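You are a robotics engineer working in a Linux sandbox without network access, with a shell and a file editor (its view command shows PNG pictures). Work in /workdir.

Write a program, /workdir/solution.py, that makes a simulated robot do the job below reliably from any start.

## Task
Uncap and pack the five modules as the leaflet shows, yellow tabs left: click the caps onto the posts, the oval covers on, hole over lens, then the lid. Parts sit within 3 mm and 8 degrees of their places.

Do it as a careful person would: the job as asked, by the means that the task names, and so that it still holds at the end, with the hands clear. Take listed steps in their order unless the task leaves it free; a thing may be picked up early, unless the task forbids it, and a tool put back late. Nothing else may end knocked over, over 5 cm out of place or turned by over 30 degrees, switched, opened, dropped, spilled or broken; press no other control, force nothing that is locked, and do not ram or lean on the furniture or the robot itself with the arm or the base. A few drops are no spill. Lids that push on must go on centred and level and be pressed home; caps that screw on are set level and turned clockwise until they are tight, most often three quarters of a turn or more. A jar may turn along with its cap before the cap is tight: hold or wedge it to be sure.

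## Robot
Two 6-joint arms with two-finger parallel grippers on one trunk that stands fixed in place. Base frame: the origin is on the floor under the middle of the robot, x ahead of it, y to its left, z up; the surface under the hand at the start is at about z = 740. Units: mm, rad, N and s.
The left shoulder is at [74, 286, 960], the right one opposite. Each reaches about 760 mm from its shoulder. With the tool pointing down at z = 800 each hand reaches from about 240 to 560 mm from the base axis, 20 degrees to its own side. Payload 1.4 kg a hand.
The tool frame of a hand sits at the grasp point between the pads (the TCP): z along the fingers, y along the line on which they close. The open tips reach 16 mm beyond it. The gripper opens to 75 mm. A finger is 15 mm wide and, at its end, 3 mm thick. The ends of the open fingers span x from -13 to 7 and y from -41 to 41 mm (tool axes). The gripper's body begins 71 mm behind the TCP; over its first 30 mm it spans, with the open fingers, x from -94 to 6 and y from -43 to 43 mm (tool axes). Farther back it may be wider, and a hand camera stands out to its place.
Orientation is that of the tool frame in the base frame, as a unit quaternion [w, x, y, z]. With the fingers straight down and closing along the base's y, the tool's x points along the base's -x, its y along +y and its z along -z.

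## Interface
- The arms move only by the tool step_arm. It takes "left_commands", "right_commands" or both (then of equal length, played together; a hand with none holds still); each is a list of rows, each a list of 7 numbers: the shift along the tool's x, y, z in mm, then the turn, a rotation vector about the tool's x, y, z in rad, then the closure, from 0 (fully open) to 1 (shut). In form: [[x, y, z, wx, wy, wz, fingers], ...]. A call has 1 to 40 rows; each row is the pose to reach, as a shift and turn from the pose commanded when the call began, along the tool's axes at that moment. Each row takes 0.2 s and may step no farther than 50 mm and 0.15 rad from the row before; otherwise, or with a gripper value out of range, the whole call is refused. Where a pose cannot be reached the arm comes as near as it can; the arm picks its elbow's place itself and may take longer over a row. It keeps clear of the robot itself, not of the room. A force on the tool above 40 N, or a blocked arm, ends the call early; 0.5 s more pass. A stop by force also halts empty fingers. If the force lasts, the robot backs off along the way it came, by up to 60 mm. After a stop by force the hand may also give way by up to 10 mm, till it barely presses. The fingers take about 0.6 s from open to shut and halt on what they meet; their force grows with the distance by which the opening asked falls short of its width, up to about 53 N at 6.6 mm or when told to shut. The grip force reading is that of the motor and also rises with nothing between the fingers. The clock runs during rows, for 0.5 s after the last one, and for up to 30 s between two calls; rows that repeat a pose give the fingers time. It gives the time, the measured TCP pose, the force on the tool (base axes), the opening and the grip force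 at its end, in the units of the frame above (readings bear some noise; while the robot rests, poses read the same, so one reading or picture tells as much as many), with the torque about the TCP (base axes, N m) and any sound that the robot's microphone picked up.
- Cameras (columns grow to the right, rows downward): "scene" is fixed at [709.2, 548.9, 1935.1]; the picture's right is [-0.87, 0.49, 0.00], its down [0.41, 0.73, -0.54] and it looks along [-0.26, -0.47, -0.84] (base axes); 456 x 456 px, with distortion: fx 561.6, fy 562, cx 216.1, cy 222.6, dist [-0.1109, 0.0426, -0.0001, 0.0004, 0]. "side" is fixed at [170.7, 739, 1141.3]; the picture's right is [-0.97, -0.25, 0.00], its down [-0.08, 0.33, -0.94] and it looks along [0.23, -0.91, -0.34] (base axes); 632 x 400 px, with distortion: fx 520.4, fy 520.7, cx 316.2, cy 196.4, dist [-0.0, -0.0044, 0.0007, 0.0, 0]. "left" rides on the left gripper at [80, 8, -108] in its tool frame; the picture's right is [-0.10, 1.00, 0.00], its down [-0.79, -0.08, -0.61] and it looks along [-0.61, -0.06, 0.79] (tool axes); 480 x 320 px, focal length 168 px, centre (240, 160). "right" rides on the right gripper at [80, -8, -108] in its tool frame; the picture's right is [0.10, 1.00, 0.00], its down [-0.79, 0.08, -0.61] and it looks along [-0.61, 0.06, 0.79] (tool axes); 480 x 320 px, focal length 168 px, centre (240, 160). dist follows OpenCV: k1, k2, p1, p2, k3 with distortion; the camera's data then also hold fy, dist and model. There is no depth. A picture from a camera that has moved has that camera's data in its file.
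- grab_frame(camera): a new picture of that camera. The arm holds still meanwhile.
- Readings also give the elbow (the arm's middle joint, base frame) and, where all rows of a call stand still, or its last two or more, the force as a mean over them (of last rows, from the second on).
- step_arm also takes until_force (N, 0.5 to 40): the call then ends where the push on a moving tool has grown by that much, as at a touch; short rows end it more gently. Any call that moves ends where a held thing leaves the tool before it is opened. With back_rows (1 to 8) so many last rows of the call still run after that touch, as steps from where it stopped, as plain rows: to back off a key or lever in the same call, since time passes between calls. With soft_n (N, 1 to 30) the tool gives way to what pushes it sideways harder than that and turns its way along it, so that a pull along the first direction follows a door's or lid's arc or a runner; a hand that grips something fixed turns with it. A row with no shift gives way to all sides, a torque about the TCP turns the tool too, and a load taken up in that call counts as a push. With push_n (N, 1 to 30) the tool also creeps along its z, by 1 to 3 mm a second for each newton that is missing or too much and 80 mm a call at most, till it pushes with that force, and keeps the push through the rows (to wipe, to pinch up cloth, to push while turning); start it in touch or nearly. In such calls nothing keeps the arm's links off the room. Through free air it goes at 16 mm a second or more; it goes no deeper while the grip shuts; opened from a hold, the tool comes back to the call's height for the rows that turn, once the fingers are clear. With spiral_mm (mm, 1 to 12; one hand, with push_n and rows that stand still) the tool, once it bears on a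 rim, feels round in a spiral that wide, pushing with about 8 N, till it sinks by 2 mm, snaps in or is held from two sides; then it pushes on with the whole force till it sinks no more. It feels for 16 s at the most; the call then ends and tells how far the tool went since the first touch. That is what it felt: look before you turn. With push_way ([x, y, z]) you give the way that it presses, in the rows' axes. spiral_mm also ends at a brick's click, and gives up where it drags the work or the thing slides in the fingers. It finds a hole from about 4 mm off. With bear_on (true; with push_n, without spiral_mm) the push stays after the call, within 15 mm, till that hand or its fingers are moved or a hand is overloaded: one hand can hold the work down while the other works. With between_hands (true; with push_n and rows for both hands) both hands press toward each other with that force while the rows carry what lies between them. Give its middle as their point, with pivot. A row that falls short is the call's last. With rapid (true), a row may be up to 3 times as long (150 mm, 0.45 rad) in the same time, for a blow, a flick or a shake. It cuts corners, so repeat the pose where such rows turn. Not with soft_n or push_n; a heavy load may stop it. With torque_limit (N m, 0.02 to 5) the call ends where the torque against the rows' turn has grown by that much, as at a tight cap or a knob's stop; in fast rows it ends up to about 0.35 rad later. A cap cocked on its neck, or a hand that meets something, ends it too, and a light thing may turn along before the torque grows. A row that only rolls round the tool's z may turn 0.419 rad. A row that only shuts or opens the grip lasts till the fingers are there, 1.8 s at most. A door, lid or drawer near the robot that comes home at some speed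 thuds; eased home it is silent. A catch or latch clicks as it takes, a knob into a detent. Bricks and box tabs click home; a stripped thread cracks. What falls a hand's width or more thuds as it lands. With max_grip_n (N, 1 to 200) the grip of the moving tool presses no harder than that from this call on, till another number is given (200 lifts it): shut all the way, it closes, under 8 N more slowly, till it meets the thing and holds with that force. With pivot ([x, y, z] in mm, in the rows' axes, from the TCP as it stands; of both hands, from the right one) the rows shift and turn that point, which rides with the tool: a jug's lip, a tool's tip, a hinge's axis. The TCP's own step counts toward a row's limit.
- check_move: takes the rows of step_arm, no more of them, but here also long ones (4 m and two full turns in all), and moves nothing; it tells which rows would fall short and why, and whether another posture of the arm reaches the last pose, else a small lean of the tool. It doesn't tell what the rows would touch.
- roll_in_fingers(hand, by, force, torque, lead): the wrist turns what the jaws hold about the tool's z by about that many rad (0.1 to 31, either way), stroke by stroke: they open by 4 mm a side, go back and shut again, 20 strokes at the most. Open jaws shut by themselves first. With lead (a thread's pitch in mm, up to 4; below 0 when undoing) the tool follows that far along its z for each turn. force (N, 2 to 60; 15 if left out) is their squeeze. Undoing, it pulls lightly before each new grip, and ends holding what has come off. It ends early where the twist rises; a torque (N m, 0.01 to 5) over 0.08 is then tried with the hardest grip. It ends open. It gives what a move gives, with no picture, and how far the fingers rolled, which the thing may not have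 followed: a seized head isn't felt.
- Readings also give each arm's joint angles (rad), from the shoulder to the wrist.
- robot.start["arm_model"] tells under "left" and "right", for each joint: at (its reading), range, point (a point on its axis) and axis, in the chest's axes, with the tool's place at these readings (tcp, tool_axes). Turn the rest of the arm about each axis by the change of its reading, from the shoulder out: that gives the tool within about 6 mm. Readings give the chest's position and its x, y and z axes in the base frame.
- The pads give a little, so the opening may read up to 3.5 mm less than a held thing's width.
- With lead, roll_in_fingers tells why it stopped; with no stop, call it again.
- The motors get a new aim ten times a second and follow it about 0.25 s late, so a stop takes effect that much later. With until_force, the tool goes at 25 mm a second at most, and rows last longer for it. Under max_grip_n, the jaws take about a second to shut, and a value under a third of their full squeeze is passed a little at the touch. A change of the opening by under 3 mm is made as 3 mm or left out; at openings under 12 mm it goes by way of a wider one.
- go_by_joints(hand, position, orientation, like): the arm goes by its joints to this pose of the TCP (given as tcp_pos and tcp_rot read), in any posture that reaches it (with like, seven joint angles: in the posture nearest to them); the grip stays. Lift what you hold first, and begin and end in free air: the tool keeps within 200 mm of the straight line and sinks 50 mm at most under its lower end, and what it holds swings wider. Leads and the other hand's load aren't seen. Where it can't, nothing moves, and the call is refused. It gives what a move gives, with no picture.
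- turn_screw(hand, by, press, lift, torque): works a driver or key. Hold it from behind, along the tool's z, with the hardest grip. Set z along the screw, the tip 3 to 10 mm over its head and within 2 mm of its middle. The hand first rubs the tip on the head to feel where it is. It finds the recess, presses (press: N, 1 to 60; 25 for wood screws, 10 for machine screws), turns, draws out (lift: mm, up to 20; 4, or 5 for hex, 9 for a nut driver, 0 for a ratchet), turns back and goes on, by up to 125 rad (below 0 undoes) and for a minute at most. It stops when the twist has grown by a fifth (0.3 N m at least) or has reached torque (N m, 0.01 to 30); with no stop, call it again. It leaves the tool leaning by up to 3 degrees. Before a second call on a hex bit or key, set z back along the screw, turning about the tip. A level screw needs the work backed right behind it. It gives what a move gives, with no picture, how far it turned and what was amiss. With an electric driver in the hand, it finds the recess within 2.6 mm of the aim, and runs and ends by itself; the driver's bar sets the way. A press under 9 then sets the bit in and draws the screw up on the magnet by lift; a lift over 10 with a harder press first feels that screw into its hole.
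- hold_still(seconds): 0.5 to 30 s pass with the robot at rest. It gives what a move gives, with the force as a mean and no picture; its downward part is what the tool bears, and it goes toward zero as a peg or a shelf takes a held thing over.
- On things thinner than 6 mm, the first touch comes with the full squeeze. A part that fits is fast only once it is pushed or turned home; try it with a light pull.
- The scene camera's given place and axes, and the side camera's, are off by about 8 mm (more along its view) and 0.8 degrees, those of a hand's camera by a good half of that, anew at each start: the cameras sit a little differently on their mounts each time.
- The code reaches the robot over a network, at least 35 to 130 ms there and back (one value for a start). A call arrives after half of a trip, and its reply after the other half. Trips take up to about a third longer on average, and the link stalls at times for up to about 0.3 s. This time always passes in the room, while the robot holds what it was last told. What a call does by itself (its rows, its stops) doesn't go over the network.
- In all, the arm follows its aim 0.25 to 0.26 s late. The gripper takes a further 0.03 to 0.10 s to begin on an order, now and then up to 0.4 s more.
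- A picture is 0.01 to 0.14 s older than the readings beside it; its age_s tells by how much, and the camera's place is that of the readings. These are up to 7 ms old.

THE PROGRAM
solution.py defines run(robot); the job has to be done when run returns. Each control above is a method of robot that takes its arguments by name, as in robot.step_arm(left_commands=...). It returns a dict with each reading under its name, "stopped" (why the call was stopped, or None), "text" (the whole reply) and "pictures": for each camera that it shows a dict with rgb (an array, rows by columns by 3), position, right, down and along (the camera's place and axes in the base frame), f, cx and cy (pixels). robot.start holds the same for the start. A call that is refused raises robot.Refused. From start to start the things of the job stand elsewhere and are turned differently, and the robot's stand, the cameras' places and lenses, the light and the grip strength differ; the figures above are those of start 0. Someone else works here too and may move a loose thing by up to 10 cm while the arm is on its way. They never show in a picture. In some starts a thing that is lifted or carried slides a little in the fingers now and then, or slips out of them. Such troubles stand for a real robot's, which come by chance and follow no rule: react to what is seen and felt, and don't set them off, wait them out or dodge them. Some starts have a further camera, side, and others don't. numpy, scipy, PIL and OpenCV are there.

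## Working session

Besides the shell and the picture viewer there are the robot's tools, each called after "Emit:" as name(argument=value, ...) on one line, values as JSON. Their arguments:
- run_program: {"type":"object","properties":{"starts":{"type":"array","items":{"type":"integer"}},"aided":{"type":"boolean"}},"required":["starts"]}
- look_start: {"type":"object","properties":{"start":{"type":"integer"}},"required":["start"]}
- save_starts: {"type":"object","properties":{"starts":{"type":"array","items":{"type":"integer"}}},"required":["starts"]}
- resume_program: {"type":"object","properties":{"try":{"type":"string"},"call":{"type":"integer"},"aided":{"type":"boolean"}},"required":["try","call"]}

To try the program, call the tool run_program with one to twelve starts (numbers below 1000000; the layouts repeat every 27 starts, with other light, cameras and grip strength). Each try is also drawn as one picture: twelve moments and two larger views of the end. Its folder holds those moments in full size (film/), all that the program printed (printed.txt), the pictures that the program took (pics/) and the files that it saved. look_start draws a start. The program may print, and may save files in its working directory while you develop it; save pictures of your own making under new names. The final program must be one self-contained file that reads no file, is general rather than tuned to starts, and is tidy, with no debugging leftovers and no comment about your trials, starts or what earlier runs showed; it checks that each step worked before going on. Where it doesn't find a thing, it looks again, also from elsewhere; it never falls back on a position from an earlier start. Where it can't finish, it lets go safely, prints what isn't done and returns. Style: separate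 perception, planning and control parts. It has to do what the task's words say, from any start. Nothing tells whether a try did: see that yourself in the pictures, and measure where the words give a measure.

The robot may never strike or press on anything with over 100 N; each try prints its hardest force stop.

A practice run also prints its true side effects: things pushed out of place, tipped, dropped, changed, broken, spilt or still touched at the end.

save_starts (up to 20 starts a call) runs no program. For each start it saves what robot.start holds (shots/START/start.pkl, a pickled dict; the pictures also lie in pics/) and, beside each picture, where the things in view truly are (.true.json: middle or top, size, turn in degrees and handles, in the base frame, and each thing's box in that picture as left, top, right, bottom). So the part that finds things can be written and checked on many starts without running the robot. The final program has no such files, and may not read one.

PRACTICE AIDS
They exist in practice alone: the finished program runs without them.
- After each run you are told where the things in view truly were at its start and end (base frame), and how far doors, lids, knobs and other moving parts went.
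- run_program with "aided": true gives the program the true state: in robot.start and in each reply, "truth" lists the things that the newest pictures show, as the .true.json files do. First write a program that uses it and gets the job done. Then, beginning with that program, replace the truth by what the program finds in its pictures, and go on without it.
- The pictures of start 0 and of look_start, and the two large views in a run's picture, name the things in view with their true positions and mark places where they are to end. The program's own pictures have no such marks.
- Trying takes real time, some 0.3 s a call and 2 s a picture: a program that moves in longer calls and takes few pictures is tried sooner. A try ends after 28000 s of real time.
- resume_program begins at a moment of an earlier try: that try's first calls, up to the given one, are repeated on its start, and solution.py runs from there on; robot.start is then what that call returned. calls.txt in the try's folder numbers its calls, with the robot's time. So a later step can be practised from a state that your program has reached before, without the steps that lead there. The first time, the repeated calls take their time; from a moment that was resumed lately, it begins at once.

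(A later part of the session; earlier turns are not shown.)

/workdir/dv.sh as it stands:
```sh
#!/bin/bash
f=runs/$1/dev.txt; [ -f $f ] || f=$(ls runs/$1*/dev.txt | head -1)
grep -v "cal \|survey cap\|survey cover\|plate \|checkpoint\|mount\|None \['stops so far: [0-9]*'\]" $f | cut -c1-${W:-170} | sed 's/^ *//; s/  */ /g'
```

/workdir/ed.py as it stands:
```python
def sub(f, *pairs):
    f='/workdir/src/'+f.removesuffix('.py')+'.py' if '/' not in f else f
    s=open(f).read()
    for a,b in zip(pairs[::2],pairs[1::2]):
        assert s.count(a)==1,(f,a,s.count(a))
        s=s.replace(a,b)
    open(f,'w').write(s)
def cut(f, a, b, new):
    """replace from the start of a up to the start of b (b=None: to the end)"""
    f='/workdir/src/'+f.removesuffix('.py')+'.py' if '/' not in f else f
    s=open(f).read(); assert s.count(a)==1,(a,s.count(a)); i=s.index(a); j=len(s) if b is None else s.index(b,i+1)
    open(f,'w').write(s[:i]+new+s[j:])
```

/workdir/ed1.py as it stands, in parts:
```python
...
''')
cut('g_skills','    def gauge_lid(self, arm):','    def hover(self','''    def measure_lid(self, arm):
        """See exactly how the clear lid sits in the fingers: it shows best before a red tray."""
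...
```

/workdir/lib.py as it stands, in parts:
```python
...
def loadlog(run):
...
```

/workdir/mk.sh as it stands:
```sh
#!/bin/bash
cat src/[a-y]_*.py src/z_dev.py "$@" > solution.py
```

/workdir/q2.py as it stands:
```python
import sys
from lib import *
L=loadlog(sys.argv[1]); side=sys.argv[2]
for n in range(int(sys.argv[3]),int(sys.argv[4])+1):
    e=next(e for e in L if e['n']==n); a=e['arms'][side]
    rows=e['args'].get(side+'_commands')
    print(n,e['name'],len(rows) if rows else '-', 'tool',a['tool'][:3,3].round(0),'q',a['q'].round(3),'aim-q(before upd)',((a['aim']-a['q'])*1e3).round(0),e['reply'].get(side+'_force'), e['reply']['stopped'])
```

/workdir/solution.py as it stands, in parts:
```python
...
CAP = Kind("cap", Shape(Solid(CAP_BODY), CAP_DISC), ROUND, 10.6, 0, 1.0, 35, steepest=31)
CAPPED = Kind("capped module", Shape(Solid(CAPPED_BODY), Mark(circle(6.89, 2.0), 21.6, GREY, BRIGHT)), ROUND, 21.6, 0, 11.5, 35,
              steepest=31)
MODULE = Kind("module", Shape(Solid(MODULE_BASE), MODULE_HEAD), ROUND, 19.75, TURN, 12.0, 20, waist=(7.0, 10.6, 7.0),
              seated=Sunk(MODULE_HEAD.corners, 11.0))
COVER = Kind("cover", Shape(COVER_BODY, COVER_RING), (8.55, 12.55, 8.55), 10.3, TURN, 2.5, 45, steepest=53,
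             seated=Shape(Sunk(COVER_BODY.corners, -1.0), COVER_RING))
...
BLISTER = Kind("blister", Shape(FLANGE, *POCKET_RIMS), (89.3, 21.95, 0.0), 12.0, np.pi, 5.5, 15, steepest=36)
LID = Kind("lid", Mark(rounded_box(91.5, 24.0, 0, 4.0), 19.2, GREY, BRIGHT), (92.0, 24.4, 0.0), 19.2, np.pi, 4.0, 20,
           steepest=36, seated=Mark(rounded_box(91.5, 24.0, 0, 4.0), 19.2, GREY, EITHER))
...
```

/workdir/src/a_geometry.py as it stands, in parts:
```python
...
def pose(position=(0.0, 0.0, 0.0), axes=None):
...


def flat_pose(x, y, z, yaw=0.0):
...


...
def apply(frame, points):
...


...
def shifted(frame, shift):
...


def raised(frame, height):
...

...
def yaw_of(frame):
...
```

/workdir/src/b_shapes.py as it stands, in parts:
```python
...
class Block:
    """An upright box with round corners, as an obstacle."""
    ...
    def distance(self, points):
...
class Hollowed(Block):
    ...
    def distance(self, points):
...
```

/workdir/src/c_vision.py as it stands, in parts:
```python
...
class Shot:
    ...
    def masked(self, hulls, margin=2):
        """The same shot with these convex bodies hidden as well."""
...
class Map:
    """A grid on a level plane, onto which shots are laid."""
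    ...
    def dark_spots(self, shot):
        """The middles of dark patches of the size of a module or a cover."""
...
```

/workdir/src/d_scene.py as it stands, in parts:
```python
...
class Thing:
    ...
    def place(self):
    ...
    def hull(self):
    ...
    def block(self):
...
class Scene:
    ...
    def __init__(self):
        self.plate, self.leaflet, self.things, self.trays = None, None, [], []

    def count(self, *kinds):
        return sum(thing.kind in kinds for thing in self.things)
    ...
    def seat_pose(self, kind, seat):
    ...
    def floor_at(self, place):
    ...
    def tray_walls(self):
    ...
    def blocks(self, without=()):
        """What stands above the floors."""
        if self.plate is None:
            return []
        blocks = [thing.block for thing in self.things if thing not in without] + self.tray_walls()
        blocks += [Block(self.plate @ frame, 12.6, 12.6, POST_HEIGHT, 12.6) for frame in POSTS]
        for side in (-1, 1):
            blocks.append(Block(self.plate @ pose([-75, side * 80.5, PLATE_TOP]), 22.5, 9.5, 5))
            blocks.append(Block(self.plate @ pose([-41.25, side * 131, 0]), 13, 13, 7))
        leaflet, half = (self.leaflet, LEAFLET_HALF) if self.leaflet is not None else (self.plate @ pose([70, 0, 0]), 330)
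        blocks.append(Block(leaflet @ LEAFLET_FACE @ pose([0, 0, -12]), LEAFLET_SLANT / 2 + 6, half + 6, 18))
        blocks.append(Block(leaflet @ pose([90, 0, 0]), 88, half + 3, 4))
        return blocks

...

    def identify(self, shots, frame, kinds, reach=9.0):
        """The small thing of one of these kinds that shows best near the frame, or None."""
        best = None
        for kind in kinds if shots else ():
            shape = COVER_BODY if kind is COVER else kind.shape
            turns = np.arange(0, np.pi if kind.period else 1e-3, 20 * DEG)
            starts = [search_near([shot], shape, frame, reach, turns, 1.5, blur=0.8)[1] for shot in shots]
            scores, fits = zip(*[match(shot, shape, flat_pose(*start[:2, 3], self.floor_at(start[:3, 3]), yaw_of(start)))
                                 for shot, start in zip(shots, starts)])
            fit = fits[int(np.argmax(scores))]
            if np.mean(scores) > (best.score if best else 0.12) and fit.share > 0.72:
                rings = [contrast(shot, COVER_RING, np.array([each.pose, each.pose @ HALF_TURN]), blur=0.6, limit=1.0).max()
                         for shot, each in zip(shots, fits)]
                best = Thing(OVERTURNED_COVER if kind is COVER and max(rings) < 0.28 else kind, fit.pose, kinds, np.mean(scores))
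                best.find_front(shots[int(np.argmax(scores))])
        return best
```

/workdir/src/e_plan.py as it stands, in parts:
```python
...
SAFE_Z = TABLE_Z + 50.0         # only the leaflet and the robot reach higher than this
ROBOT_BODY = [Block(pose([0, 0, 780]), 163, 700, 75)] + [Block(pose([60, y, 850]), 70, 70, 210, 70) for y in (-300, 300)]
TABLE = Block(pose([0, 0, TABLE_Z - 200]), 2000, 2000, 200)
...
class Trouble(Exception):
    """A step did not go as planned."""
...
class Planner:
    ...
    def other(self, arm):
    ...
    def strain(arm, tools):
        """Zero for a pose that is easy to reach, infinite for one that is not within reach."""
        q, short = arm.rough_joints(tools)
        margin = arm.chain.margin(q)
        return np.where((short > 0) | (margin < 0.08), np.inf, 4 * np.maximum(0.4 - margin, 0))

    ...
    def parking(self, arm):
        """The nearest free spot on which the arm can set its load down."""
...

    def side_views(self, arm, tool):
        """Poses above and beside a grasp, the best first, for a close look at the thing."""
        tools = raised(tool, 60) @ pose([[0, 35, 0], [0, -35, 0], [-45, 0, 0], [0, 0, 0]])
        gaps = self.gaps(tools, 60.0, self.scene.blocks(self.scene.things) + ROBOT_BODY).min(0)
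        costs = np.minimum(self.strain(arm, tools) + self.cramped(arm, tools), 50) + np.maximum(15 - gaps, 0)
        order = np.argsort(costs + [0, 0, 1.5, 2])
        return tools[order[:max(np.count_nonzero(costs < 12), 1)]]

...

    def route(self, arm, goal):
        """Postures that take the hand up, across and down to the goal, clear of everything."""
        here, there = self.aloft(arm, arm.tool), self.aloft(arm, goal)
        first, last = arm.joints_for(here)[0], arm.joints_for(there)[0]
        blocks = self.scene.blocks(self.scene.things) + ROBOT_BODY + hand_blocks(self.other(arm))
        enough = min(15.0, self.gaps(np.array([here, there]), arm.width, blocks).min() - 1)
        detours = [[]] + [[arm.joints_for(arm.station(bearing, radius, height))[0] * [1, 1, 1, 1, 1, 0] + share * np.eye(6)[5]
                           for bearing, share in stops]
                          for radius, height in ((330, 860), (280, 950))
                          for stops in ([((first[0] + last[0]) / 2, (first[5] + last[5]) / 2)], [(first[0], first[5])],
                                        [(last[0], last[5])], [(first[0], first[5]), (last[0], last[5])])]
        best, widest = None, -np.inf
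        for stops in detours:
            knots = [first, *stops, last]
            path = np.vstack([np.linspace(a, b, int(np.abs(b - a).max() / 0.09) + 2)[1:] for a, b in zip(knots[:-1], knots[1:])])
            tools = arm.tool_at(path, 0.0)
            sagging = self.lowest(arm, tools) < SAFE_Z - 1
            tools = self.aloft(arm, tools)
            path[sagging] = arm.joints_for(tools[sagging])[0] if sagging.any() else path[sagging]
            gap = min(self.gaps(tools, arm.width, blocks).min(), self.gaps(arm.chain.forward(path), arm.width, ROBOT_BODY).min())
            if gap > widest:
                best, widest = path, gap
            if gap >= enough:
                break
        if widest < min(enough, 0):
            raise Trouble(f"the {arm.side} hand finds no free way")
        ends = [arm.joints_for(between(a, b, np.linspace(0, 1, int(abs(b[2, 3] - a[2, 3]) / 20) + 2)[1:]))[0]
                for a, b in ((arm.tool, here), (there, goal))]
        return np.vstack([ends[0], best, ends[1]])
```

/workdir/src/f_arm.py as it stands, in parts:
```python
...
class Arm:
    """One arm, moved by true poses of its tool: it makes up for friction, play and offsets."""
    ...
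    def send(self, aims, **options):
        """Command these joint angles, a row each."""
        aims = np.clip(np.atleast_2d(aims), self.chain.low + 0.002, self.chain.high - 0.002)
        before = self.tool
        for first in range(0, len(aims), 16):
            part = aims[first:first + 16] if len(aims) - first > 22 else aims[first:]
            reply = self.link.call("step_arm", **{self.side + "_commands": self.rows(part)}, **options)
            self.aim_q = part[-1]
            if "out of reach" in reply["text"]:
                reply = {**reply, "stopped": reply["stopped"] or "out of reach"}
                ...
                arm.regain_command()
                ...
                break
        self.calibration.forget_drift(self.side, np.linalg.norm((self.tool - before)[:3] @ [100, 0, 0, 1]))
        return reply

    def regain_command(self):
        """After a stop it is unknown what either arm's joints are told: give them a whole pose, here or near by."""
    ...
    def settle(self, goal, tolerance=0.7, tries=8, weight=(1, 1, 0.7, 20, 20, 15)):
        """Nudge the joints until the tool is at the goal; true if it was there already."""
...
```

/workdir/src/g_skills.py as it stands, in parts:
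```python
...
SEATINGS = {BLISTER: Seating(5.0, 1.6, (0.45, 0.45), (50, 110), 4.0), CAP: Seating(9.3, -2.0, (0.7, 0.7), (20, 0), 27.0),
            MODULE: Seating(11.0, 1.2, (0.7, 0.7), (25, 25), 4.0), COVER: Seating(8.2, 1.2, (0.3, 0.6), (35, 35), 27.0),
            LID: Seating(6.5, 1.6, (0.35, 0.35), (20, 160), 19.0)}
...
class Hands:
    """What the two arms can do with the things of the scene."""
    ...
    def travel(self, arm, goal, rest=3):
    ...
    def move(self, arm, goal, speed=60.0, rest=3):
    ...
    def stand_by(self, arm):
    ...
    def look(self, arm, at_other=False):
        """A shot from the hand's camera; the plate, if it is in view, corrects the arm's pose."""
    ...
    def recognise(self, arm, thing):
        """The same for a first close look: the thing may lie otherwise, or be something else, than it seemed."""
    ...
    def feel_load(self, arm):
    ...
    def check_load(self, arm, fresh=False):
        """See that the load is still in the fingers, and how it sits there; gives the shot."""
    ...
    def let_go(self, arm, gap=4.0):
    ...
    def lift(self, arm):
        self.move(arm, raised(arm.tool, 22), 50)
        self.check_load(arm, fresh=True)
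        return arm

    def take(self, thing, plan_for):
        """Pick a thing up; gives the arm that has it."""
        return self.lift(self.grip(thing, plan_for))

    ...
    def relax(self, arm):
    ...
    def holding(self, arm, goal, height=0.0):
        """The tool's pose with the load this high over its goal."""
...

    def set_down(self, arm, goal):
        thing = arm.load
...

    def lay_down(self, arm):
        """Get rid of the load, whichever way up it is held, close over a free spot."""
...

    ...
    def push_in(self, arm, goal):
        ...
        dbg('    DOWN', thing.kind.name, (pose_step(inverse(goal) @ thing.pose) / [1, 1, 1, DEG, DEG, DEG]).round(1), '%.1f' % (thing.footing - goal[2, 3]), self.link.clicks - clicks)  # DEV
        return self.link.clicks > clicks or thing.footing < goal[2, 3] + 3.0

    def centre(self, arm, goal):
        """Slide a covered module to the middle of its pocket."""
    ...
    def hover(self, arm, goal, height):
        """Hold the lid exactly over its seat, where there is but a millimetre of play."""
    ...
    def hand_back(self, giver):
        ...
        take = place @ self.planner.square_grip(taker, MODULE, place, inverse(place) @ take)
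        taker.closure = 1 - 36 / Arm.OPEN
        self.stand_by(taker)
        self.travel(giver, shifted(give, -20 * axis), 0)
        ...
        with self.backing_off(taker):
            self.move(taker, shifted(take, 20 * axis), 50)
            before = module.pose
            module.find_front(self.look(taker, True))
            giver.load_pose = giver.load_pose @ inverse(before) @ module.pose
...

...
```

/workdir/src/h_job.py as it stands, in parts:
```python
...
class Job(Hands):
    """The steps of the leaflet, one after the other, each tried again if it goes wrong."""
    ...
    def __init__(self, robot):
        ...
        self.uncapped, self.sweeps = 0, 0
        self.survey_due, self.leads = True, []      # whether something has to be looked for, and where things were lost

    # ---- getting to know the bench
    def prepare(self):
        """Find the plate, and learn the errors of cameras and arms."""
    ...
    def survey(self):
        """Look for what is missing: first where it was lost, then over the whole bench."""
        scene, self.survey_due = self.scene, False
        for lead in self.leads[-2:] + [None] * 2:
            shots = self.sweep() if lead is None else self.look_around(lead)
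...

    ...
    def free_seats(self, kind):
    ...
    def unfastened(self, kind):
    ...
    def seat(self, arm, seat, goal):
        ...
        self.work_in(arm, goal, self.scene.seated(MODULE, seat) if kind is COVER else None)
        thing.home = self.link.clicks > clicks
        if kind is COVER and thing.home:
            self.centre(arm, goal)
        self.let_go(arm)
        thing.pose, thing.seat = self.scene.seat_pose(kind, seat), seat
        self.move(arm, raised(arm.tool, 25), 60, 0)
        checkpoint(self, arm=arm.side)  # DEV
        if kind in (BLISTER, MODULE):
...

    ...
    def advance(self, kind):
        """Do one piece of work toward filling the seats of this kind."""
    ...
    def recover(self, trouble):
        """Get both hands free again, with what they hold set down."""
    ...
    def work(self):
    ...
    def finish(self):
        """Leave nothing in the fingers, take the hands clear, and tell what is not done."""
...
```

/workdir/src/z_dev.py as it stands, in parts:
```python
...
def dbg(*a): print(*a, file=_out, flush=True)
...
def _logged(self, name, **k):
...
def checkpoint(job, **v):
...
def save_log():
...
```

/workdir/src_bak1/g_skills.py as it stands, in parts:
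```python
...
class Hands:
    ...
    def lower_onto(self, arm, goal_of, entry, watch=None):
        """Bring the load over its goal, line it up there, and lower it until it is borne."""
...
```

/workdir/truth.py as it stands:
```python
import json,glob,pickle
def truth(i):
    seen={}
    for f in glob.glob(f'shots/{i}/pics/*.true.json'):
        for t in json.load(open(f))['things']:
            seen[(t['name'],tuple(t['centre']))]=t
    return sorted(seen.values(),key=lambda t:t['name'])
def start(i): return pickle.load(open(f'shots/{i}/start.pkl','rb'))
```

```bash
cd /workdir; cat > q12.py <<'E'
from lib import *
L={e['n']:e for e in loadlog('045_start0')}
for n in range(955,1075):
    e=L[n]
    if e['name']=='grab_frame':
        T=[t for t in e['reply'].get('truth',[]) if t['name'].startswith('sample') and abs(t['centre'][1]+120)<10 and abs(t['centre'][0]-395)<10]
        if T and T[0]['centre'][2]<767: print(n,T[0]['centre'],T[0]['tilt'],e['arms']['right']['tool'][:3,3].round(1),end=' | ')
E
python q12.py; echo; ./dv.sh 045_start2 | grep -B18 "TROUBLE the right" | cut -c1-130;  ./dv.sh 045_start2 | grep -A42 "TROUBLE the right" | tail -28| cut -c1-130; ./dv.sh 045_start8 | grep -B8 -A8 "TROUBLE the right" | cut -c1-130
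```

```text
958 [393.0, -121.0, 762.0] 1 [ 393.3 -121.3  784.6] | 962 [395.0, -121.0, 761.0] 0 [ 394.7 -121.1  783.3] | 972 [393.0, -121.0, 764.0] 1 [ 393.4 -121.1  786.2] | 976 [395.0, -120.0, 761.0] 0 [ 395.3 -119.9  783.4] | 982 [393.0, -121.0, 765.0] 1 [ 392.8 -121.6  786.8] | 986 [395.0, -120.0, 761.0] 0 [ 395.9 -120.3  783.5] | 995 [393.0, -119.0, 764.0] 1 [ 391.9 -119.4  786.5] | 999 [394.0, -119.0, 761.0] 0 [ 395.6 -118.9  782.7] | 1006 [393.0, -121.0, 762.0] 2 [ 393.2 -121.4  784. ] | 1010 [393.0, -121.0, 761.0] 0 [ 394.1 -121.2  782.8] | 1026 [393.0, -122.0, 764.0] 2 [ 393.8 -122.5  785.6] | 1030 [395.0, -121.0, 761.0] 0 [ 394.9 -120.9  783. ] | 1040 [393.0, -120.0, 763.0] 1 [ 393.1 -120.   784.5] | 1044 [395.0, -119.0, 761.0] 0 [ 395.  -119.   782.6] | 1055 [396.0, -119.0, 761.0] 0 [ 395.9 -118.8  782.4] | 1061 [393.0, -122.0, 765.0] 1 [ 393.2 -123.   786.5] | 1065 [395.0, -120.0, 761.0] 0 [ 395.6 -119.9  782.5] | 
long lid 0.54 [ 268. -278.] 104
found capped module [0.25 0.2 0.19 0.28] of 46
found cover [0.56 0.13 0.58 0.6 0.37 0.59] of 46
59 survey blister [ 354. -274. 740.] yaw 90 err [1. 0. 0.] yaw 0.0 
59 survey lid [ 268. -278. 740.] yaw 104 
found capped module [0.19] of 47
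94 survey blister [ 352.6 -273.2 739.7] yaw 90 err [-0.4 0.8 -0.3] yaw 0.1 
94 survey lid [ 266.6 -280.2 740.2] yaw 104 
plan cover right cost 4.0 final False lean 0 askew 0 open 24.1 None
96 recognise cover [ 352.9 -338.2 740.4] yaw 57 err [ 0.9 1.8 -1.4] yaw 3.9 front 1.53
98 sight cover [ 353.2 -337.4 741.1] yaw 56 err [ 1.2 2.6 -0.7] yaw 3.2 front 1.97
100 sight cover [ 352.9 -337.4 741.1] yaw 55 err [ 0.9 2.6 -0.8] yaw 2.3 front 2.39
hovering [-0.74 0.06 13.03]
arrived [-0.8 0.19 7.87]
settled [-0.63 0.14 6.9 ]
closed 16.3 expected 17.1
# 111 step_arm stopped in row 5 (right hand): the held thing left the tool; the commanded pose is now the measured one ['stopped i

TROUBLE the right hand was stopped: stopped in row 5 (right hand): the held thing left the tool; the commanded pose is now the mea
found cover [0.25] of 14
154 survey blister [ 353.6 -270.2 740.5] yaw 90 err [-0.4 2.8 0.5] yaw 0.2 
154 survey lid [ 268.1 -276.7 739.8] yaw 104 
plan cover right cost 4.6 final False lean 15 askew -15 open 22.2 None
160 recognise cover [ 353.4 -334.6 740.8] yaw 57 err [ 0.4 2.4 -1. ] yaw 0.8 front 1.60
162 sight cover [ 353.7 -334.8 741.5] yaw 56 err [ 0.7 2.2 -0.4] yaw 0.4 front 2.00
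164 sight cover [ 353.7 -335.2 741.7] yaw 56 err [ 0.7 1.8 -0.1] yaw 0.2 front 2.34
hovering [-0.64 0.01 7.31]
arrived [ 1.41 -0.31 0.98]
settled [ 1.71 -0.28 0.17]
closed 18.0 expected 19.2
in hand 1 [0.97 0.01 0.8 ] [ -0.92 -0.09 -10.54] askew -4.9
178 held cover [ 353. -334.3 761.5] yaw 46 err [ 1.9 0.8 -0.4] yaw 2.6 front 2.34
185 recognise cover [ 409. -281.2 741.6] yaw 98 err [-1. 2.8 1.8] yaw 1.1 front 3.78
plan blister right cost 0.0 final True lean 8 askew -0 open 55.9 [394.41 -20.47 750. ]
187 recognise blister [ 355.2 -268.1 740.3] yaw 88 err [-0.8 1.8 0.3] yaw -0.3 
189 sight blister [ 355.1 -268.8 740.4] yaw 88 err [-0.9 1.1 0.4] yaw -0.4 
191 sight blister [ 355.1 -268.9 740.7] yaw 88 err [-0.9 1. 0.7] yaw -0.4 
hovering [-1.83 -0.49 7.92]
arrived [ 0.78 -0.02 -1.7 ]
settled [-0.27 -0.12 0.08]
closed 43.7 expected 47.4
in hand 1 [-0.34 0.03 -0.16] [ 0.34 0.02 -1.35] askew -0.0
198 held blister [ 354.4 -268.8 761.5] yaw 88 err [-0.6 1.1 0.5] yaw -0.2 
deliver blister 0 cost 0.0 True
in hand 1 [-0.01 0.05 0.1 ] [ 0.05 -0.09 -0.01] askew -0.0
200 held blister [389. -18.6 764.1] yaw 91 err [-0.9 -0.6 -0.9] yaw -0.3 
in hand 1 [-0.04 0.06 0.07] [ 0.06 -0.1 0.07] askew -0.0
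1582 held cover [459.9 21.7 762.6] yaw -90 err [ 0.8 -0.2 3.7] yaw -1.1 front 2.37
in hand 1 [-0.05 -0.01 -0.16] [0.7 0.02 0.01] askew 1.1
1584 held cover [460.2 21.2 775.5] yaw -90 err [0. 0.2 3.6] yaw -1.1 front 2.37
in hand 1 [-0.02 -0.02 0.08] [ 0.3 0.01 -0.01] askew 1.1
1587 held cover [457.5 16.7 768. ] yaw -90 err [ 0.3 -0.2 3. ] yaw -1.3 front 2.37
DIP cover [ 1.6 -1.6] calls 16 [ 28.6 -41. -3.2 -9.9 -0.4 0.2] -1.1 true [-39 -29 9] yaw -89 -96 tilt 8 0 mod [497 46 761]
1590 inspect True 751.0 module [498.6 46.4 751. ] yaw -94 err [ 1.6 0.4 -0. ] yaw 1.6 front 1.00

TROUBLE the right hand did not get through: None
1600 recognise cover [392.8 60.8 742.4] yaw 19 err [ 0.8 -2.2 2.6] yaw 0.3 front 3.53
plan cover right cost 1.2 final True lean 38 askew 0 open 29.1 [496.15 46.48 762.99]
1603 recognise cover [ 598.9 -301.6 749.3] yaw -89 err [3.9 1.4 1.4] yaw -1.9 front 1.49
1605 sight cover [ 598.7 -301.6 749. ] yaw -89 err [3.7 1.4 1.2] yaw -1.7 front 1.79
1607 sight cover [ 598.8 -302.1 749.4] yaw -89 err [3.8 0.9 1.5] yaw -1.6 front 2.01
hovering [-0.33 -0.19 6.52]
arrived [ 0.6 -0.23 -3.61]
settled [ 0.77 0.08 -0.09]
```

```bash
cd /workdir; ./dv.sh 045_start8 | grep -B62 "TROUBLE the right" | grep -v "in hand" | cut -c1-140; python q2.py 045_start8 right 1566 1592 | cut -c1-170
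```

```text
settled [5.52 0.45 3.77]
closed 16.8 expected 17.2
1503 held cover [ 557.3 -216.8 773.2] yaw -4 err [ 5.4 -0.8 2.3] yaw 2.4 front 2.37
deliver cover 1 cost 0.6 True
1506 held cover [431.9 44.6 747.8] yaw -89 err [-2.1 -2.4 1.9] yaw 2.0 front 2.37
foot [ 1.56 0.11 -0.94] tips 6.0 [-6.4 -5.2 5.6]
1511 inspect True 751.0 module [497.6 46.7 751. ] yaw -90 err [ 2.6 0.7 -0. ] yaw -0.4 front 1.00
1513 held cover [491.4 44.3 779.7] yaw -90 err [1.3 0.3 0.8] yaw 1.5 front 2.37
1515 held cover [502.3 50.1 776. ] yaw -90 err [2. 0.1 1.1] yaw 1.7 front 2.37
1522 held cover [499.4 47.5 778.9] yaw -90 err [2.2 0.5 0.9] yaw 1.6 front 2.37
1529 held cover [498.4 47.8 775.2] yaw -90 err [ 1.2 -0.2 1.3] yaw 1.5 front 2.37
1536 held cover [498.3 47.8 777.7] yaw -91 err [2.1 0.8 0.8] yaw 1.5 front 2.37
1543 held cover [497.2 46.9 774.5] yaw -91 err [ 1. -0. 0.5] yaw 0.4 front 2.37
1550 held cover [498.7 47.7 784.2] yaw -91 err [2.4 0.6 3.3] yaw 0.3 front 2.37
1553 held cover [493.7 46.4 772.6] yaw -90 err [1.4 0.4 1.6] yaw 0.9 front 2.37
DIP cover [0. 0.] calls 41 [-1.3 -1.6 1.4 -8.3 0. 0.4] 3.2 true [-1 1 15] yaw -91 -90 tilt 6 3 mod [494 45 761]
1555 held cover [493. 45.4 774.7] yaw -90 err [ 1.7 -0.6 1.8] yaw 1.0 front 2.37
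1557 held cover [494.5 45.1 774.2] yaw -90 err [1.3 0.1 1.3] yaw 0.8 front 2.37
1559 held cover [494.1 44.7 773.7] yaw -90 err [ 1.9 -0.3 1.7] yaw 0.7 front 2.37
1561 held cover [498. 48.8 791.6] yaw -90 err [ 1.7 -0.3 1.7] yaw 0.8 front 2.37
1563 held cover [489.6 41. 773.4] yaw -90 err [1.4 0.1 1.5] yaw 0.9 front 2.37
1565 held cover [486.6 38.7 778.2] yaw -90 err [ 1.5 -0.3 2.3] yaw 0.8 front 2.37
1567 held cover [493.9 44.7 774.1] yaw -90 err [ 0.6 -0.3 1.2] yaw 0.8 front 2.37
1570 held cover [488.5 40.8 772.9] yaw -90 err [ 0.1 -0.2 2. ] yaw 0.7 front 2.37
DIP cover [0. 0.] calls 16 [ 7.7 -11.3 1.7 -7.4 0.1 0.2] 3.3 true [-5 -4 15] yaw -91 -93 tilt 5 1 mod [494 45 761]
1572 held cover [486.8 39.2 774.9] yaw -90 err [0.4 0.2 3. ] yaw -0.3 front 2.37
1574 held cover [478.6 32.8 774.1] yaw -90 err [-0.6 -0.2 0.2] yaw -0.4 front 2.37
1576 held cover [473.7 30.7 779.6] yaw -91 err [ 0.5 -0.3 2.7] yaw -0.5 front 2.37
1578 held cover [477.3 32.3 765.5] yaw -90 err [-0. 0.3 3.6] yaw -0.1 front 2.37
1580 held cover [469.8 27.5 774.4] yaw -90 err [ 0.5 -0.5 2.5] yaw -0.2 front 2.37
1582 held cover [459.9 21.7 762.6] yaw -90 err [ 0.8 -0.2 3.7] yaw -1.1 front 2.37
1584 held cover [460.2 21.2 775.5] yaw -90 err [0. 0.2 3.6] yaw -1.1 front 2.37
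1587 held cover [457.5 16.7 768. ] yaw -90 err [ 0.3 -0.2 3. ] yaw -1.3 front 2.37
DIP cover [ 1.6 -1.6] calls 16 [ 28.6 -41. -3.2 -9.9 -0.4 0.2] -1.1 true [-39 -29 9] yaw -89 -96 tilt 8 0 mod [497 46 761]
1590 inspect True 751.0 module [498.6 46.4 751. ] yaw -94 err [ 1.6 0.4 -0. ] yaw 1.6 front 1.00

TROUBLE the right hand did not get through: None
1566 step_arm 8 tool [494.  45. 797.] q [0.69 1.34 0.38 1.17 1.77 0.63] aim-q(before upd) [  -6.   26. -168.  115.  -12.   12.] [-4.4, -3.3, 1.6] None
1567 grab_frame - tool [494.  45. 797.] q [0.69 1.34 0.38 1.17 1.77 0.63] aim-q(before upd) [  -7.  109. -168.   80.  -12.   10.] None None
1568 step_arm 6 tool [488.  41. 802.] q [0.69 1.31 0.41 1.19 1.77 0.63] aim-q(before upd) [  -6.  139. -199.   59.   -6.   10.] [-2.6, -0.5, -1.1] None
1569 step_arm 3 tool [489.  41. 795.] q [0.69 1.34 0.38 1.19 1.77 0.63] aim-q(before upd) [  -9.   38. -169.  105.  -10.   10.] [-3.7, -2.6, 5.9] None
1570 grab_frame - tool [489.  41. 795.] q [0.69 1.34 0.38 1.19 1.77 0.63] aim-q(before upd) [ -6.  55.  12.  13. -10.  10.] None None
1571 step_arm 5 tool [488.  41. 798.] q [0.69 1.36 0.33 1.23 1.77 0.63] aim-q(before upd) [ -5.  32.  67. -28. -10.  12.] [-1.7, -0.3, -0.3] None
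1572 grab_frame - tool [488.  41. 798.] q [0.69 1.36 0.33 1.23 1.77 0.63] aim-q(before upd) [ -4.  33. -21.  20. -10.  12.] None None
1573 step_arm 7 tool [480.  34. 796.] q [0.68 1.33 0.39 1.24 1.73 0.62] aim-q(before upd) [  8.  64. -79.  16.  26.  19.] [-4.4, -2.6, 0.5] None
1574 grab_frame - tool [480.  34. 796.] q [0.68 1.33 0.39 1.24 1.73 0.62] aim-q(before upd) [  -9.  105. -167.   94.  -17.  -12.] None None
1575 step_arm 8 tool [476.  31. 802.] q [0.68 1.31 0.41 1.25 1.72 0.62] aim-q(before upd) [  -7.  125. -186.   78.   -5.  -12.] [4.1, 4.6, -0.2] None
1576 grab_frame - tool [476.  31. 802.] q [0.68 1.31 0.41 1.25 1.72 0.62] aim-q(before upd) [  -6.   53. -186.   86.  -11.  -15.] None None
1577 step_arm 10 tool [479.  33. 788.] q [0.68 1.34 0.41 1.21 1.71 0.61] aim-q(before upd) [  -3.   24. -190.  126.   -4.   -6.] [2.9, 3.4, 5.1] None
1578 grab_frame - tool [479.  33. 788.] q [0.68 1.34 0.41 1.21 1.71 0.61] aim-q(before upd) [  -7.  109. -191.   93.  -15.  -17.] None None
1579 step_arm 10 tool [472.  28. 796.] q [0.67 1.33 0.4  1.27 1.7  0.61] aim-q(before upd) [  -2.  125. -181.   39.    2.  -16.] [4.0, 3.6, -1.3] None
1580 grab_frame - tool [472.  28. 796.] q [0.67 1.33 0.4  1.27 1.7  0.61] aim-q(before upd) [  -7.   57. -182.  101.   -9.  -13.] None None
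1581 step_arm 11 tool [464.  23. 784.] q [0.67 1.36 0.4  1.29 1.67 0.61] aim-q(before upd) [  -3.   25. -178.   75.   14.   -9.] [-1.7, -1.1, 1.4] None
1582 grab_frame - tool [464.  23. 784.] q [0.67 1.36 0.4  1.29 1.67 0.61] aim-q(before upd) [  -7.   98. -178.   84.    3.  -12.] None None
1583 step_arm 14 tool [464.  22. 797.] q [0.67 1.33 0.4  1.31 1.67 0.61] aim-q(before upd) [  -5.  127. -178.   66.    1.  -14.] [5.2, 4.1, -1.1] None
1584 grab_frame - tool [465.  22. 797.] q [0.67 1.33 0.4  1.31 1.67 0.61] aim-q(before upd) [ -10.   48. -178.   83.    1.   12.] None None
1585 step_arm 14 tool [463.  18. 778.] q [0.66 1.36 0.42 1.28 1.66 0.6 ] aim-q(before upd) [  -2.   17. -201.  113.   15.   19.] [0.6, 1.3, -0.7] None
1586 step_arm 3 tool [462.  18. 789.] q [0.66 1.33 0.43 1.3  1.66 0.6 ] aim-q(before upd) [  -8.  119. -211.   72.  -11.  -20.] [5.0, 4.5, -1.5] None
1587 grab_frame - tool [462.  18. 789.] q [0.66 1.33 0.43 1.3  1.66 0.6 ] aim-q(before upd) [ -4. -30. -24.  -3. -10. -13.] None None
1588 step_arm 6 tool [459.  16. 794.] q [0.66 1.34 0.4  1.33 1.66 0.6 ] aim-q(before upd) [ -4. -39.   4. -36.  -9. -11.] [-4.3, -3.4, 1.3] None
1589 step_arm 20 tool [522.  37. 802.] q [0.57 0.97 1.16 0.46 1.52 0.68] aim-q(before upd) [  81.  412. -815.  909.  129.  -88.] [0.5, 0.7, 1.0] None
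1590 grab_frame - tool [523.  37. 804.] q [0.57 0.97 1.16 0.46 1.52 0.68] aim-q(before upd) [ -5.  32.   7. -15. -12.  15.] None None
1591 step_arm 19 tool [469.  19. 793.] q [0.65 1.39 0.29 1.36 1.66 0.67] aim-q(before upd) [ -85. -387.  876. -921. -153.   27.] [-1.6, -0.4, 1.7] None
1592 step_arm 7 tool [467.  18. 814.] q [0.65 1.32 0.34 1.38 1.66 0.67] aim-q(before upd) [  10.  119. -126.   19.   19.  -11.] [3.7, 3.0, -2.1] None
```

```bash
cd /workdir; sed -n '/^class Chain/,$p' src/a_geometry.py; cat > q13.py <<'E'
from lib import *
L={e['n']:e for e in loadlog('045_start8')}
for n in list(range(1494,1503))+list(range(1511,1560)):
    if L[n]['name']!='step_arm': continue
    a=L[n]['arms']['right']; aim=L[n+1]['arms']['right']['aim']
    print(n,'%.3f %.3f'%(a['q'][2],aim[2]),((aim-a['q'])[1:4]*1000).round().astype(int),end=' | ')
print()
for d in sorted(glob.glob('runs/045_start*')):
    L=loadlog(d[5:]); c=0; m=9
    for a,b in zip(L[:-1],L[1:]):
        if a['name']=='step_arm':
            for s in a['arms']:
                if s+'_commands' in a['args']:
                    m=min(m,b['arms'][s]['aim'][2]); c+=np.abs(b['arms'][s]['aim']-a['arms'][s]['q'])[:3].max()>.1 and np.linalg.norm(a['reply'][s+'_force'])<10
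    print(d[5:],c,'%.2f'%m,end='; ')
E
python q13.py
```

```text
class Chain:
    """The kinematics of one arm; all methods take one posture or an array of them."""

    JOINTS = [0, 1, 3, 4, 5, 6]
    SHOULDER = (20.0, 40.9)                     # from the foot: outward and up
    UPPER, FORE, KNUCKLE = 264.0, 252.26, 73.9  # lengths of the links
    STRAIGHT = 0.2401                           # the reading of a straight elbow
    WRIST = (-44.05, 0.0, -166.4)               # where the last two axes cross, in the tool frame

    def __init__(self, start, side):
        model = start["arm_model"][side]
        chest = pose(start["chest position"], nearest_rotation(np.transpose(start["chest axes"])))
        self.home = np.array(model["at"])[self.JOINTS]
        self.low, self.high = np.array(model["range"])[self.JOINTS].T
        self.points = apply(chest, np.array(model["point"])[self.JOINTS])
        axes = np.array(model["axis"])[self.JOINTS] @ chest[:3, :3].T
        self.axes = axes / np.linalg.norm(axes, axis=1, keepdims=True)
        self.tool = chest @ pose(model["tcp"], nearest_rotation(np.transpose(model["tool_axes"])))
        self.base = self.points[0]
        self.mirror = 1 if side == "left" else -1

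    def frames(self, q):
        """The tool's pose, and the joints' points and axes."""
        turns = rotation((np.asarray(q, float) - self.home)[..., None] * self.axes)
        links = pose(self.points - (turns @ self.points[..., None])[..., 0], turns)
        moved, points, axes = links[..., 0, :, :], [], []
        for j in range(6):
            if j:
                moved = moved @ links[..., j, :, :]
            points.append(moved[..., :3, :3] @ self.points[j] + moved[..., :3, 3])
            axes.append(moved[..., :3, :3] @ self.axes[j])
        return moved @ self.tool, np.stack(points, -2), np.stack(axes, -2)

    def forward(self, q):
        return self.frames(q)[0]

    def jacobian(self, q):
        tool, points, axes = self.frames(q)
        sweep = np.cross(axes, tool[..., None, :3, 3] - points)
        return tool, np.swapaxes(np.concatenate([sweep, axes], -1), -1, -2)

    def posture(self, goal):
        """Joint angles for the goal in closed form, and by how much the arm is too short."""
        wrist = apply(goal, [self.WRIST])[..., 0, :] - self.base
        azimuth = np.arctan2(wrist[..., 1], wrist[..., 0])
        axes = rotation(-azimuth[..., None] * UP) @ goal[..., :3, :3]
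        pitch = np.arctan2(axes[..., 0, 2], axes[..., 2, 2]) % (2 * np.pi)
        sway = np.arcsin(np.clip(axes[..., 1, 2], -1, 1))
        out = np.hypot(wrist[..., 0], wrist[..., 1]) - self.SHOULDER[0] - self.KNUCKLE * np.sin(pitch)
        up = wrist[..., 2] - self.SHOULDER[1] - self.KNUCKLE * np.cos(pitch)
        stretch = np.hypot(out, up)
        bend = np.arccos(np.clip((stretch ** 2 - self.UPPER ** 2 - self.FORE ** 2) / (2 * self.UPPER * self.FORE), -1, 1))
        lift = np.arctan2(out, up) - np.arctan2(self.FORE * np.sin(bend), self.UPPER + self.FORE * np.cos(bend))
        elbow = bend + self.STRAIGHT
        unrolled = rotation((pitch - np.pi)[..., None] * [0, 1, 0]) @ rotation(sway[..., None] * [1, 0, 0]) @ FINGERS_DOWN
        rolled = np.swapaxes(unrolled, -1, -2) @ axes
        roll = np.arctan2(-rolled[..., 1, 0], rolled[..., 0, 0])
        q = np.stack([-self.mirror * azimuth, lift, elbow, pitch - lift - elbow,
                      np.pi / 2 + self.mirror * sway, self.mirror * roll], -1)
        return q, np.maximum(stretch - self.UPPER - self.FORE, 0)

    def solve(self, goal):
        """Exact joint angles for the goal, and by how much the arm is too short."""
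        q, short = self.posture(goal)
        scale = np.array([1, 1, 1, 200, 200, 200.0])
        for _ in range(2):
            tool, jacobian = self.jacobian(q)
            turn = rotation_vector(goal[..., :3, :3] @ np.swapaxes(tool[..., :3, :3], -1, -2))
            error = np.concatenate([goal[..., :3, 3] - tool[..., :3, 3], turn], -1) * scale
            weighted = np.swapaxes(jacobian * scale[:, None], -1, -2)
            normal = weighted @ np.swapaxes(weighted, -1, -2) + 25.0 * np.eye(6)
            q = q + np.linalg.solve(normal, weighted @ error[..., None])[..., 0] * (short == 0)[..., None]
        return q, short

    def margin(self, q):
        """How far the posture is from the joints' stops and from a straight elbow."""
        low = np.where(np.arange(6) == 2, self.STRAIGHT + 0.15, self.low)
        return np.minimum(q - low, self.high - q).min(-1)
1494 1.201 1.175 [ 40 -26  -9] | 1495 1.201 1.169 [ 37 -32  -8] | 1496 1.186 1.165 [ 25 -21  -9] | 1497 1.198 1.206 [24  8 -9] | 1498 1.202 1.206 [-42   4 -10] | 1499 1.201 1.173 [-28 -27 -10] | 1500 1.176 1.165 [-28 -12 -11] | 1501 1.176 1.165 [-27 -11 -10] | 1502 1.148 1.134 [-43 -14  12] | 1512 0.627 0.609 [ 26 -18  -9] | 1514 0.552 0.558 [ 20   6 -14] | 1516 0.578 0.593 [-49  15 -10] | 1517 0.576 0.601 [-56  25 -10] | 1518 0.597 0.605 [-42   8 -10] | 1519 0.569 0.568 [19 -2 -7] | 1520 0.585 0.601 [-51  16  -3] | 1521 0.595 0.611 [-48  16  -3] | 1523 0.620 0.623 [-41   3  -3] | 1524 0.602 0.591 [ 24 -11   0] | 1525 0.607 0.623 [-50  16  -2] | 1526 0.646 0.628 [-33 -18   0] | 1527 0.640 0.593 [ 43 -47   7] | 1528 0.609 0.596 [ 32 -13   8] | 1530 0.615 0.637 [-56  23   0] | 1531 0.613 0.636 [-59  24  -6] | 1532 0.580 0.592 [-33  12  -5] | 1533 0.586 0.626 [-34  40  -7] | 1534 0.639 0.632 [-25  -7   2] | 1535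 0.607 0.603 [29 -4  2] | 1537 0.621 0.629 [-45   8   0] | 1538 0.623 0.604 [ 35 -20   2] | 1539 0.620 0.598 [ 32 -22   2] | 1540 0.609 0.594 [-50 -15   0] | 1541 0.620 0.628 [-20   8   3] | 1542 0.611 0.602 [23 -9  5] | 1544 0.621 0.629 [-42   9   2] | 1545 0.628 0.606 [ 37 -22   4] | 1546 0.630 0.600 [ 43 -30   4] | 1547 0.625 0.600 [ 38 -25   5] | 1548 0.623 0.594 [-21 -29   4] | 1549 0.627 0.594 [ 50 -33   6] | 1551 0.629 0.569 [ 58 -60  47] | 1552 0.632 0.615 [ 69 -17  22] | 1554 0.621 0.593 [-28 -28  31] | 1556 0.451 0.342 [  77 -109   67] | 1558 0.408 0.203 [ 123 -206  120] | 
045_start0 0 0.44; 045_start1 0 0.66; 045_start11 0 0.73; 045_start12 0 0.70; 045_start14 1 0.68; 045_start16 0 0.67; 045_start2 0 0.63; 045_start8 15 0.20; 
```

```bash
cd /workdir; cat > ed2.py <<'E'
from ed import *
sub('h_job',
"""        thing.home = self.link.clicks > clicks
        if kind is COVER and thing.home:
            self.centre(arm, goal)
        self.let_go(arm)
        thing.pose, thing.seat = self.scene.seat_pose(kind, seat), seat
        self.move(arm, raised(arm.tool, 25), 60, 0)
""","""        if kind is COVER and self.link.clicks > clicks:
            self.centre(arm, goal)
        self.let_go(arm)
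        thing.pose, thing.seat, thing.home = self.scene.seat_pose(kind, seat), seat, self.link.clicks > clicks
        self.move(arm, raised(arm.tool, 25), 60, 0)
        thing.home = self.link.clicks > clicks
""",
"        scene, self.survey_due = self.scene, False\n","        scene, self.survey_due, self.scene.strangers = self.scene, False, []\n",
"""        self.survey_due, self.leads = True, []      # whether something has to be looked for, and where things were lost
""","""        self.survey_due, self.leads = True, []      # whether something has to be looked for, and where things were lost
""")
sub('g_skills',
"thing.footing < goal[2, 3] + 3.0","thing.footing < goal[2, 3] + 0.55 * SEATINGS[thing.kind].entry",
"        taker.closure = 1 - 36 / Arm.OPEN\n","        taker.closure = 1 - 48 / Arm.OPEN\n",
"""            self.move(taker, shifted(take, 20 * axis), 50)
""","""            self.move(taker, shifted(take, 20 * axis), 50)
            taker.settle(shifted(take, 20 * axis), 1.5, 4)
""",
"""        self.check_load(arm, fresh=True)
        return arm
""","""        self.check_load(arm, fresh=True)
        overhang = ROBOT_FRONT + 15 - arm.load.hull[:, 0].min()
        if overhang > 0:
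            self.move(arm, shifted(arm.tool, [overhang, 0, 0]), 40, 0)
        return arm
""")
cut('g_skills','    def set_down(self, arm, goal):','    def lay_down','''    def lower_onto(self, arm, goal):
        """Stand the load on a spot; false if something turns out to lie there."""
        thing = arm.load
        if not thing.kind.long:
            self.travel(arm, self.planner.side_views(arm, self.holding(arm, goal), behind=True)[0])
            if self.scene.note_strangers(self.look(arm).masked([thing.hull], 4), goal[:3, 3]):
                return False
        self.travel(arm, self.holding(arm, goal, 28))
        self.feel_load(arm)
        self.look(arm)
        self.move(arm, self.holding(arm, goal, -3), 25)
        self.relax(arm)
        dbg('    stands', (thing.pose - goal)[:3, 3])  # DEV
        if thing.place[2] < goal[2, 3] + 7:
            return True
        self.scene.strangers.append(Block(goal, thing.kind.size[0] + 12, thing.kind.size[1] + 12, 20))
        self.move(arm, raised(arm.tool, 20), 30, 0)
        return False

    def set_down(self, arm, goal):
        """Leave the load on this spot, or on another if that is taken."""
        thing = arm.load
        self.stand_by(self.planner.other(arm))
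        goals = (self.planner.parking(arm) if attempt else goal for attempt in range(4))
        goal = next((goal for goal in goals if self.lower_onto(arm, goal)), None)
        if goal is None:
            raise Trouble(f"there is no free spot for the {thing.kind.name}")
        self.let_go(arm)
        thing.pose, thing.propped = flat_pose(*thing.place[:2], goal[2, 3], yaw_of(thing.pose)), False
        self.move(arm, raised(arm.tool, 40))
        self.recognise(arm, thing)

''')
sub('d_scene',
"""        self.plate, self.leaflet, self.things, self.trays = None, None, [], []
""","""        self.plate, self.leaflet, self.things, self.trays = None, None, [], []
        self.strangers = []     # the room taken by what has turned up where nothing was known to be
""",
"if thing not in without] + self.tray_walls()","if thing not in without] + self.tray_walls() + self.strangers",
"    def identify(self, shots",'''    def note_strangers(self, shot, place):
        """Look for small things that someone has put near this place; true if there are any."""
        known, count = [thing.place for thing in self.things if not thing.kind.long and thing.place[2] < place[2] + 30], len(self.strangers)
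        for spot in Map(place[:2] - 90, place[:2] + 90, place[2] + 10).dark_spots(shot):
            if np.hypot(*(spot - place)[:2]) < 42 and all(np.hypot(*(spot - other)[:2]) > 15 for other in known):
                found = self.identify([shot], flat_pose(*spot[:2], self.floor_at(spot)), (MODULE, CAP, CAPPED, COVER))
                dbg('    stranger', spot, found and (found.kind.name, found.score))  # DEV
                self.strangers += [found.block] if found and found.score > 0.2 else []
        return len(self.strangers) > count

    def identify(self, shots''')
sub('e_plan',
"ROBOT_BODY = [Block(pose([0, 0, 780]), 163, 700, 75)]","ROBOT_FRONT = 163.0\nROBOT_BODY = [Block(pose([0, 0, 780]), ROBOT_FRONT, 700, 75)]",
"np.inf, 4 * np.maximum(0.4 - margin, 0))","np.inf, 4 * np.maximum(0.4 - margin, 0) + 7 * np.maximum(0.8 - q[..., 2], 0))",
'''    def side_views(self, arm, tool):
        """Poses above and beside a grasp, the best first, for a close look at the thing."""''',
'''    def side_views(self, arm, tool, behind=False):
        """Poses above and beside a grasp, or rather behind it, the best first, for a close look at its place."""''',
"self.gaps(tools, 60.0, self.scene.blocks(self.scene.things) + ROBOT_BODY)","self.gaps(tools, arm.width if behind else 60.0, self.scene.blocks(self.scene.things) + ROBOT_BODY)",
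"costs + [0, 0, 1.5, 2])","costs + [0, 0, -3 if behind else 1.5, 2])",
"""        enough = min(15.0, self.gaps(np.array([here, there]), arm.width, blocks).min() - 1)
""","""        enough = min(15.0, self.clearance(arm, np.array([here, there]), blocks) - 1)
""",
"gap = min(self.gaps(tools, arm.width, blocks).min(), self","gap = min(self.clearance(arm, tools, blocks), self",
"    def route(self, arm, goal):",'''    def clearance(self, arm, tools, blocks):
        """The least distance, in these poses, between the hand and the blocks, and between its load and the robot."""
        gaps = [self.gaps(tools, arm.width, blocks).min()]
        if arm.load:
            gaps += [block.distance(apply(tools @ arm.load_pose, arm.load.kind.shape.corners)).min() for block in ROBOT_BODY]
        return min(gaps)

    def route(self, arm, goal):''')
sub('a_geometry',
"""        self.points = apply(chest""","""        self.low[2] = self.STRAIGHT + 0.1
        self.points = apply(chest""",
"""        low = np.where(np.arange(6) == 2, self.STRAIGHT + 0.15, self.low)
        return np.minimum(q - low, self.high - q).min(-1)""","""        return np.minimum(q - self.low, self.high - q).min(-1)""")
sub('a_geometry',"self.low[2] = self.STRAIGHT + 0.1","self.low[2] = self.STRAIGHT + 0.15")
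sub('f_arm',
"""                break
        self.calibration.forget_drift""","""                break
        if np.abs(self.aim_q - self.q)[:3].max() > 0.11 and np.linalg.norm(self.force) < 9:     # the robot aims elsewhere
            self.regain_command()
        self.calibration.forget_drift""")
E
python ed2.py; grep -n "\.low\b" src/*.py | cut -c1-140; cat > e21.py <<'E'
import traceback, os
def only(job, kind, n=3):
    for _ in range(12):
        if not (job.free_seats(kind) or job.unfastened(kind)) or n == 0: return
        try: job.advance(kind); checkpoint(job)
        except Trouble as t: n -= 1; job.recover(t)
def guarded(f):
    try: f()
    except Exception: dbg(traceback.format_exc()); print('EXC', traceback.format_exc()[-200:])
    finally: save_log()
def run(robot):
    job = Job(robot); start = int(os.getcwd().split('start')[-1].split('_')[0])
    def body():
        job.prepare(); checkpoint(job)
        if 270 <= start < 540:
            off = [[0, 0, 0], [4, 0, 0], [-4, 0, 0], [0, 2.5, 0], [8, 0, 0]][start % 5]; hover = job.hover; offs = [off]
            Job.hover = lambda self, arm, goal, h: Hands.hover(self, arm, goal @ pose(offs.pop() if offs else [0, 0, 0]), h)
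            only(job, BLISTER); only(job, LID)
        else:
            job.work()
        job.finish(); print('calls', _logged.n, 'cpu %.0f' % time.process_time())
    guarded(body)
E
./mk.sh e21.py; python -c "import solution"; rm -f log.pks fits.pks dev.txt; for s in 284 281 277 283 294 280; do echo $s $((s%27)) $((s%5)); done
```

```text
src/a_geometry.py:138:        self.low, self.high = np.array(model["range"])[self.JOINTS].T
src/a_geometry.py:139:        self.low[2] = self.STRAIGHT + 0.15
src/a_geometry.py:202:        return np.minimum(q - self.low, self.high - q).min(-1)
src/b_shapes.py:73:        (self.xy, self.normal), self.low, self.high = line, low, high
src/b_shapes.py:79:        points = np.column_stack([self.xy, np.where(far, self.high, self.low)])
src/b_shapes.py:247:        self.low = low                  # the height of the finger tips' lowest corner
src/e_plan.py:101:        grips = pose(np.outer(kind.low + up + 25 * np.abs(sway), UP), rotation(np.outer(sway, [1, 0, 0]))) @ grips
src/e_plan.py:130:            grips = [top_grasp(turn + closing, lean, kind.low + 2) for turn, lean in grid([0, np.pi], [0, 15 * DEG])]
src/f_arm.py:209:        aims = np.clip(np.atleast_2d(aims), self.chain.low + 0.002, self.chain.high - 0.002)
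284 14 4
281 11 1
277 7 2
283 13 3
294 24 4
280 10 0
```

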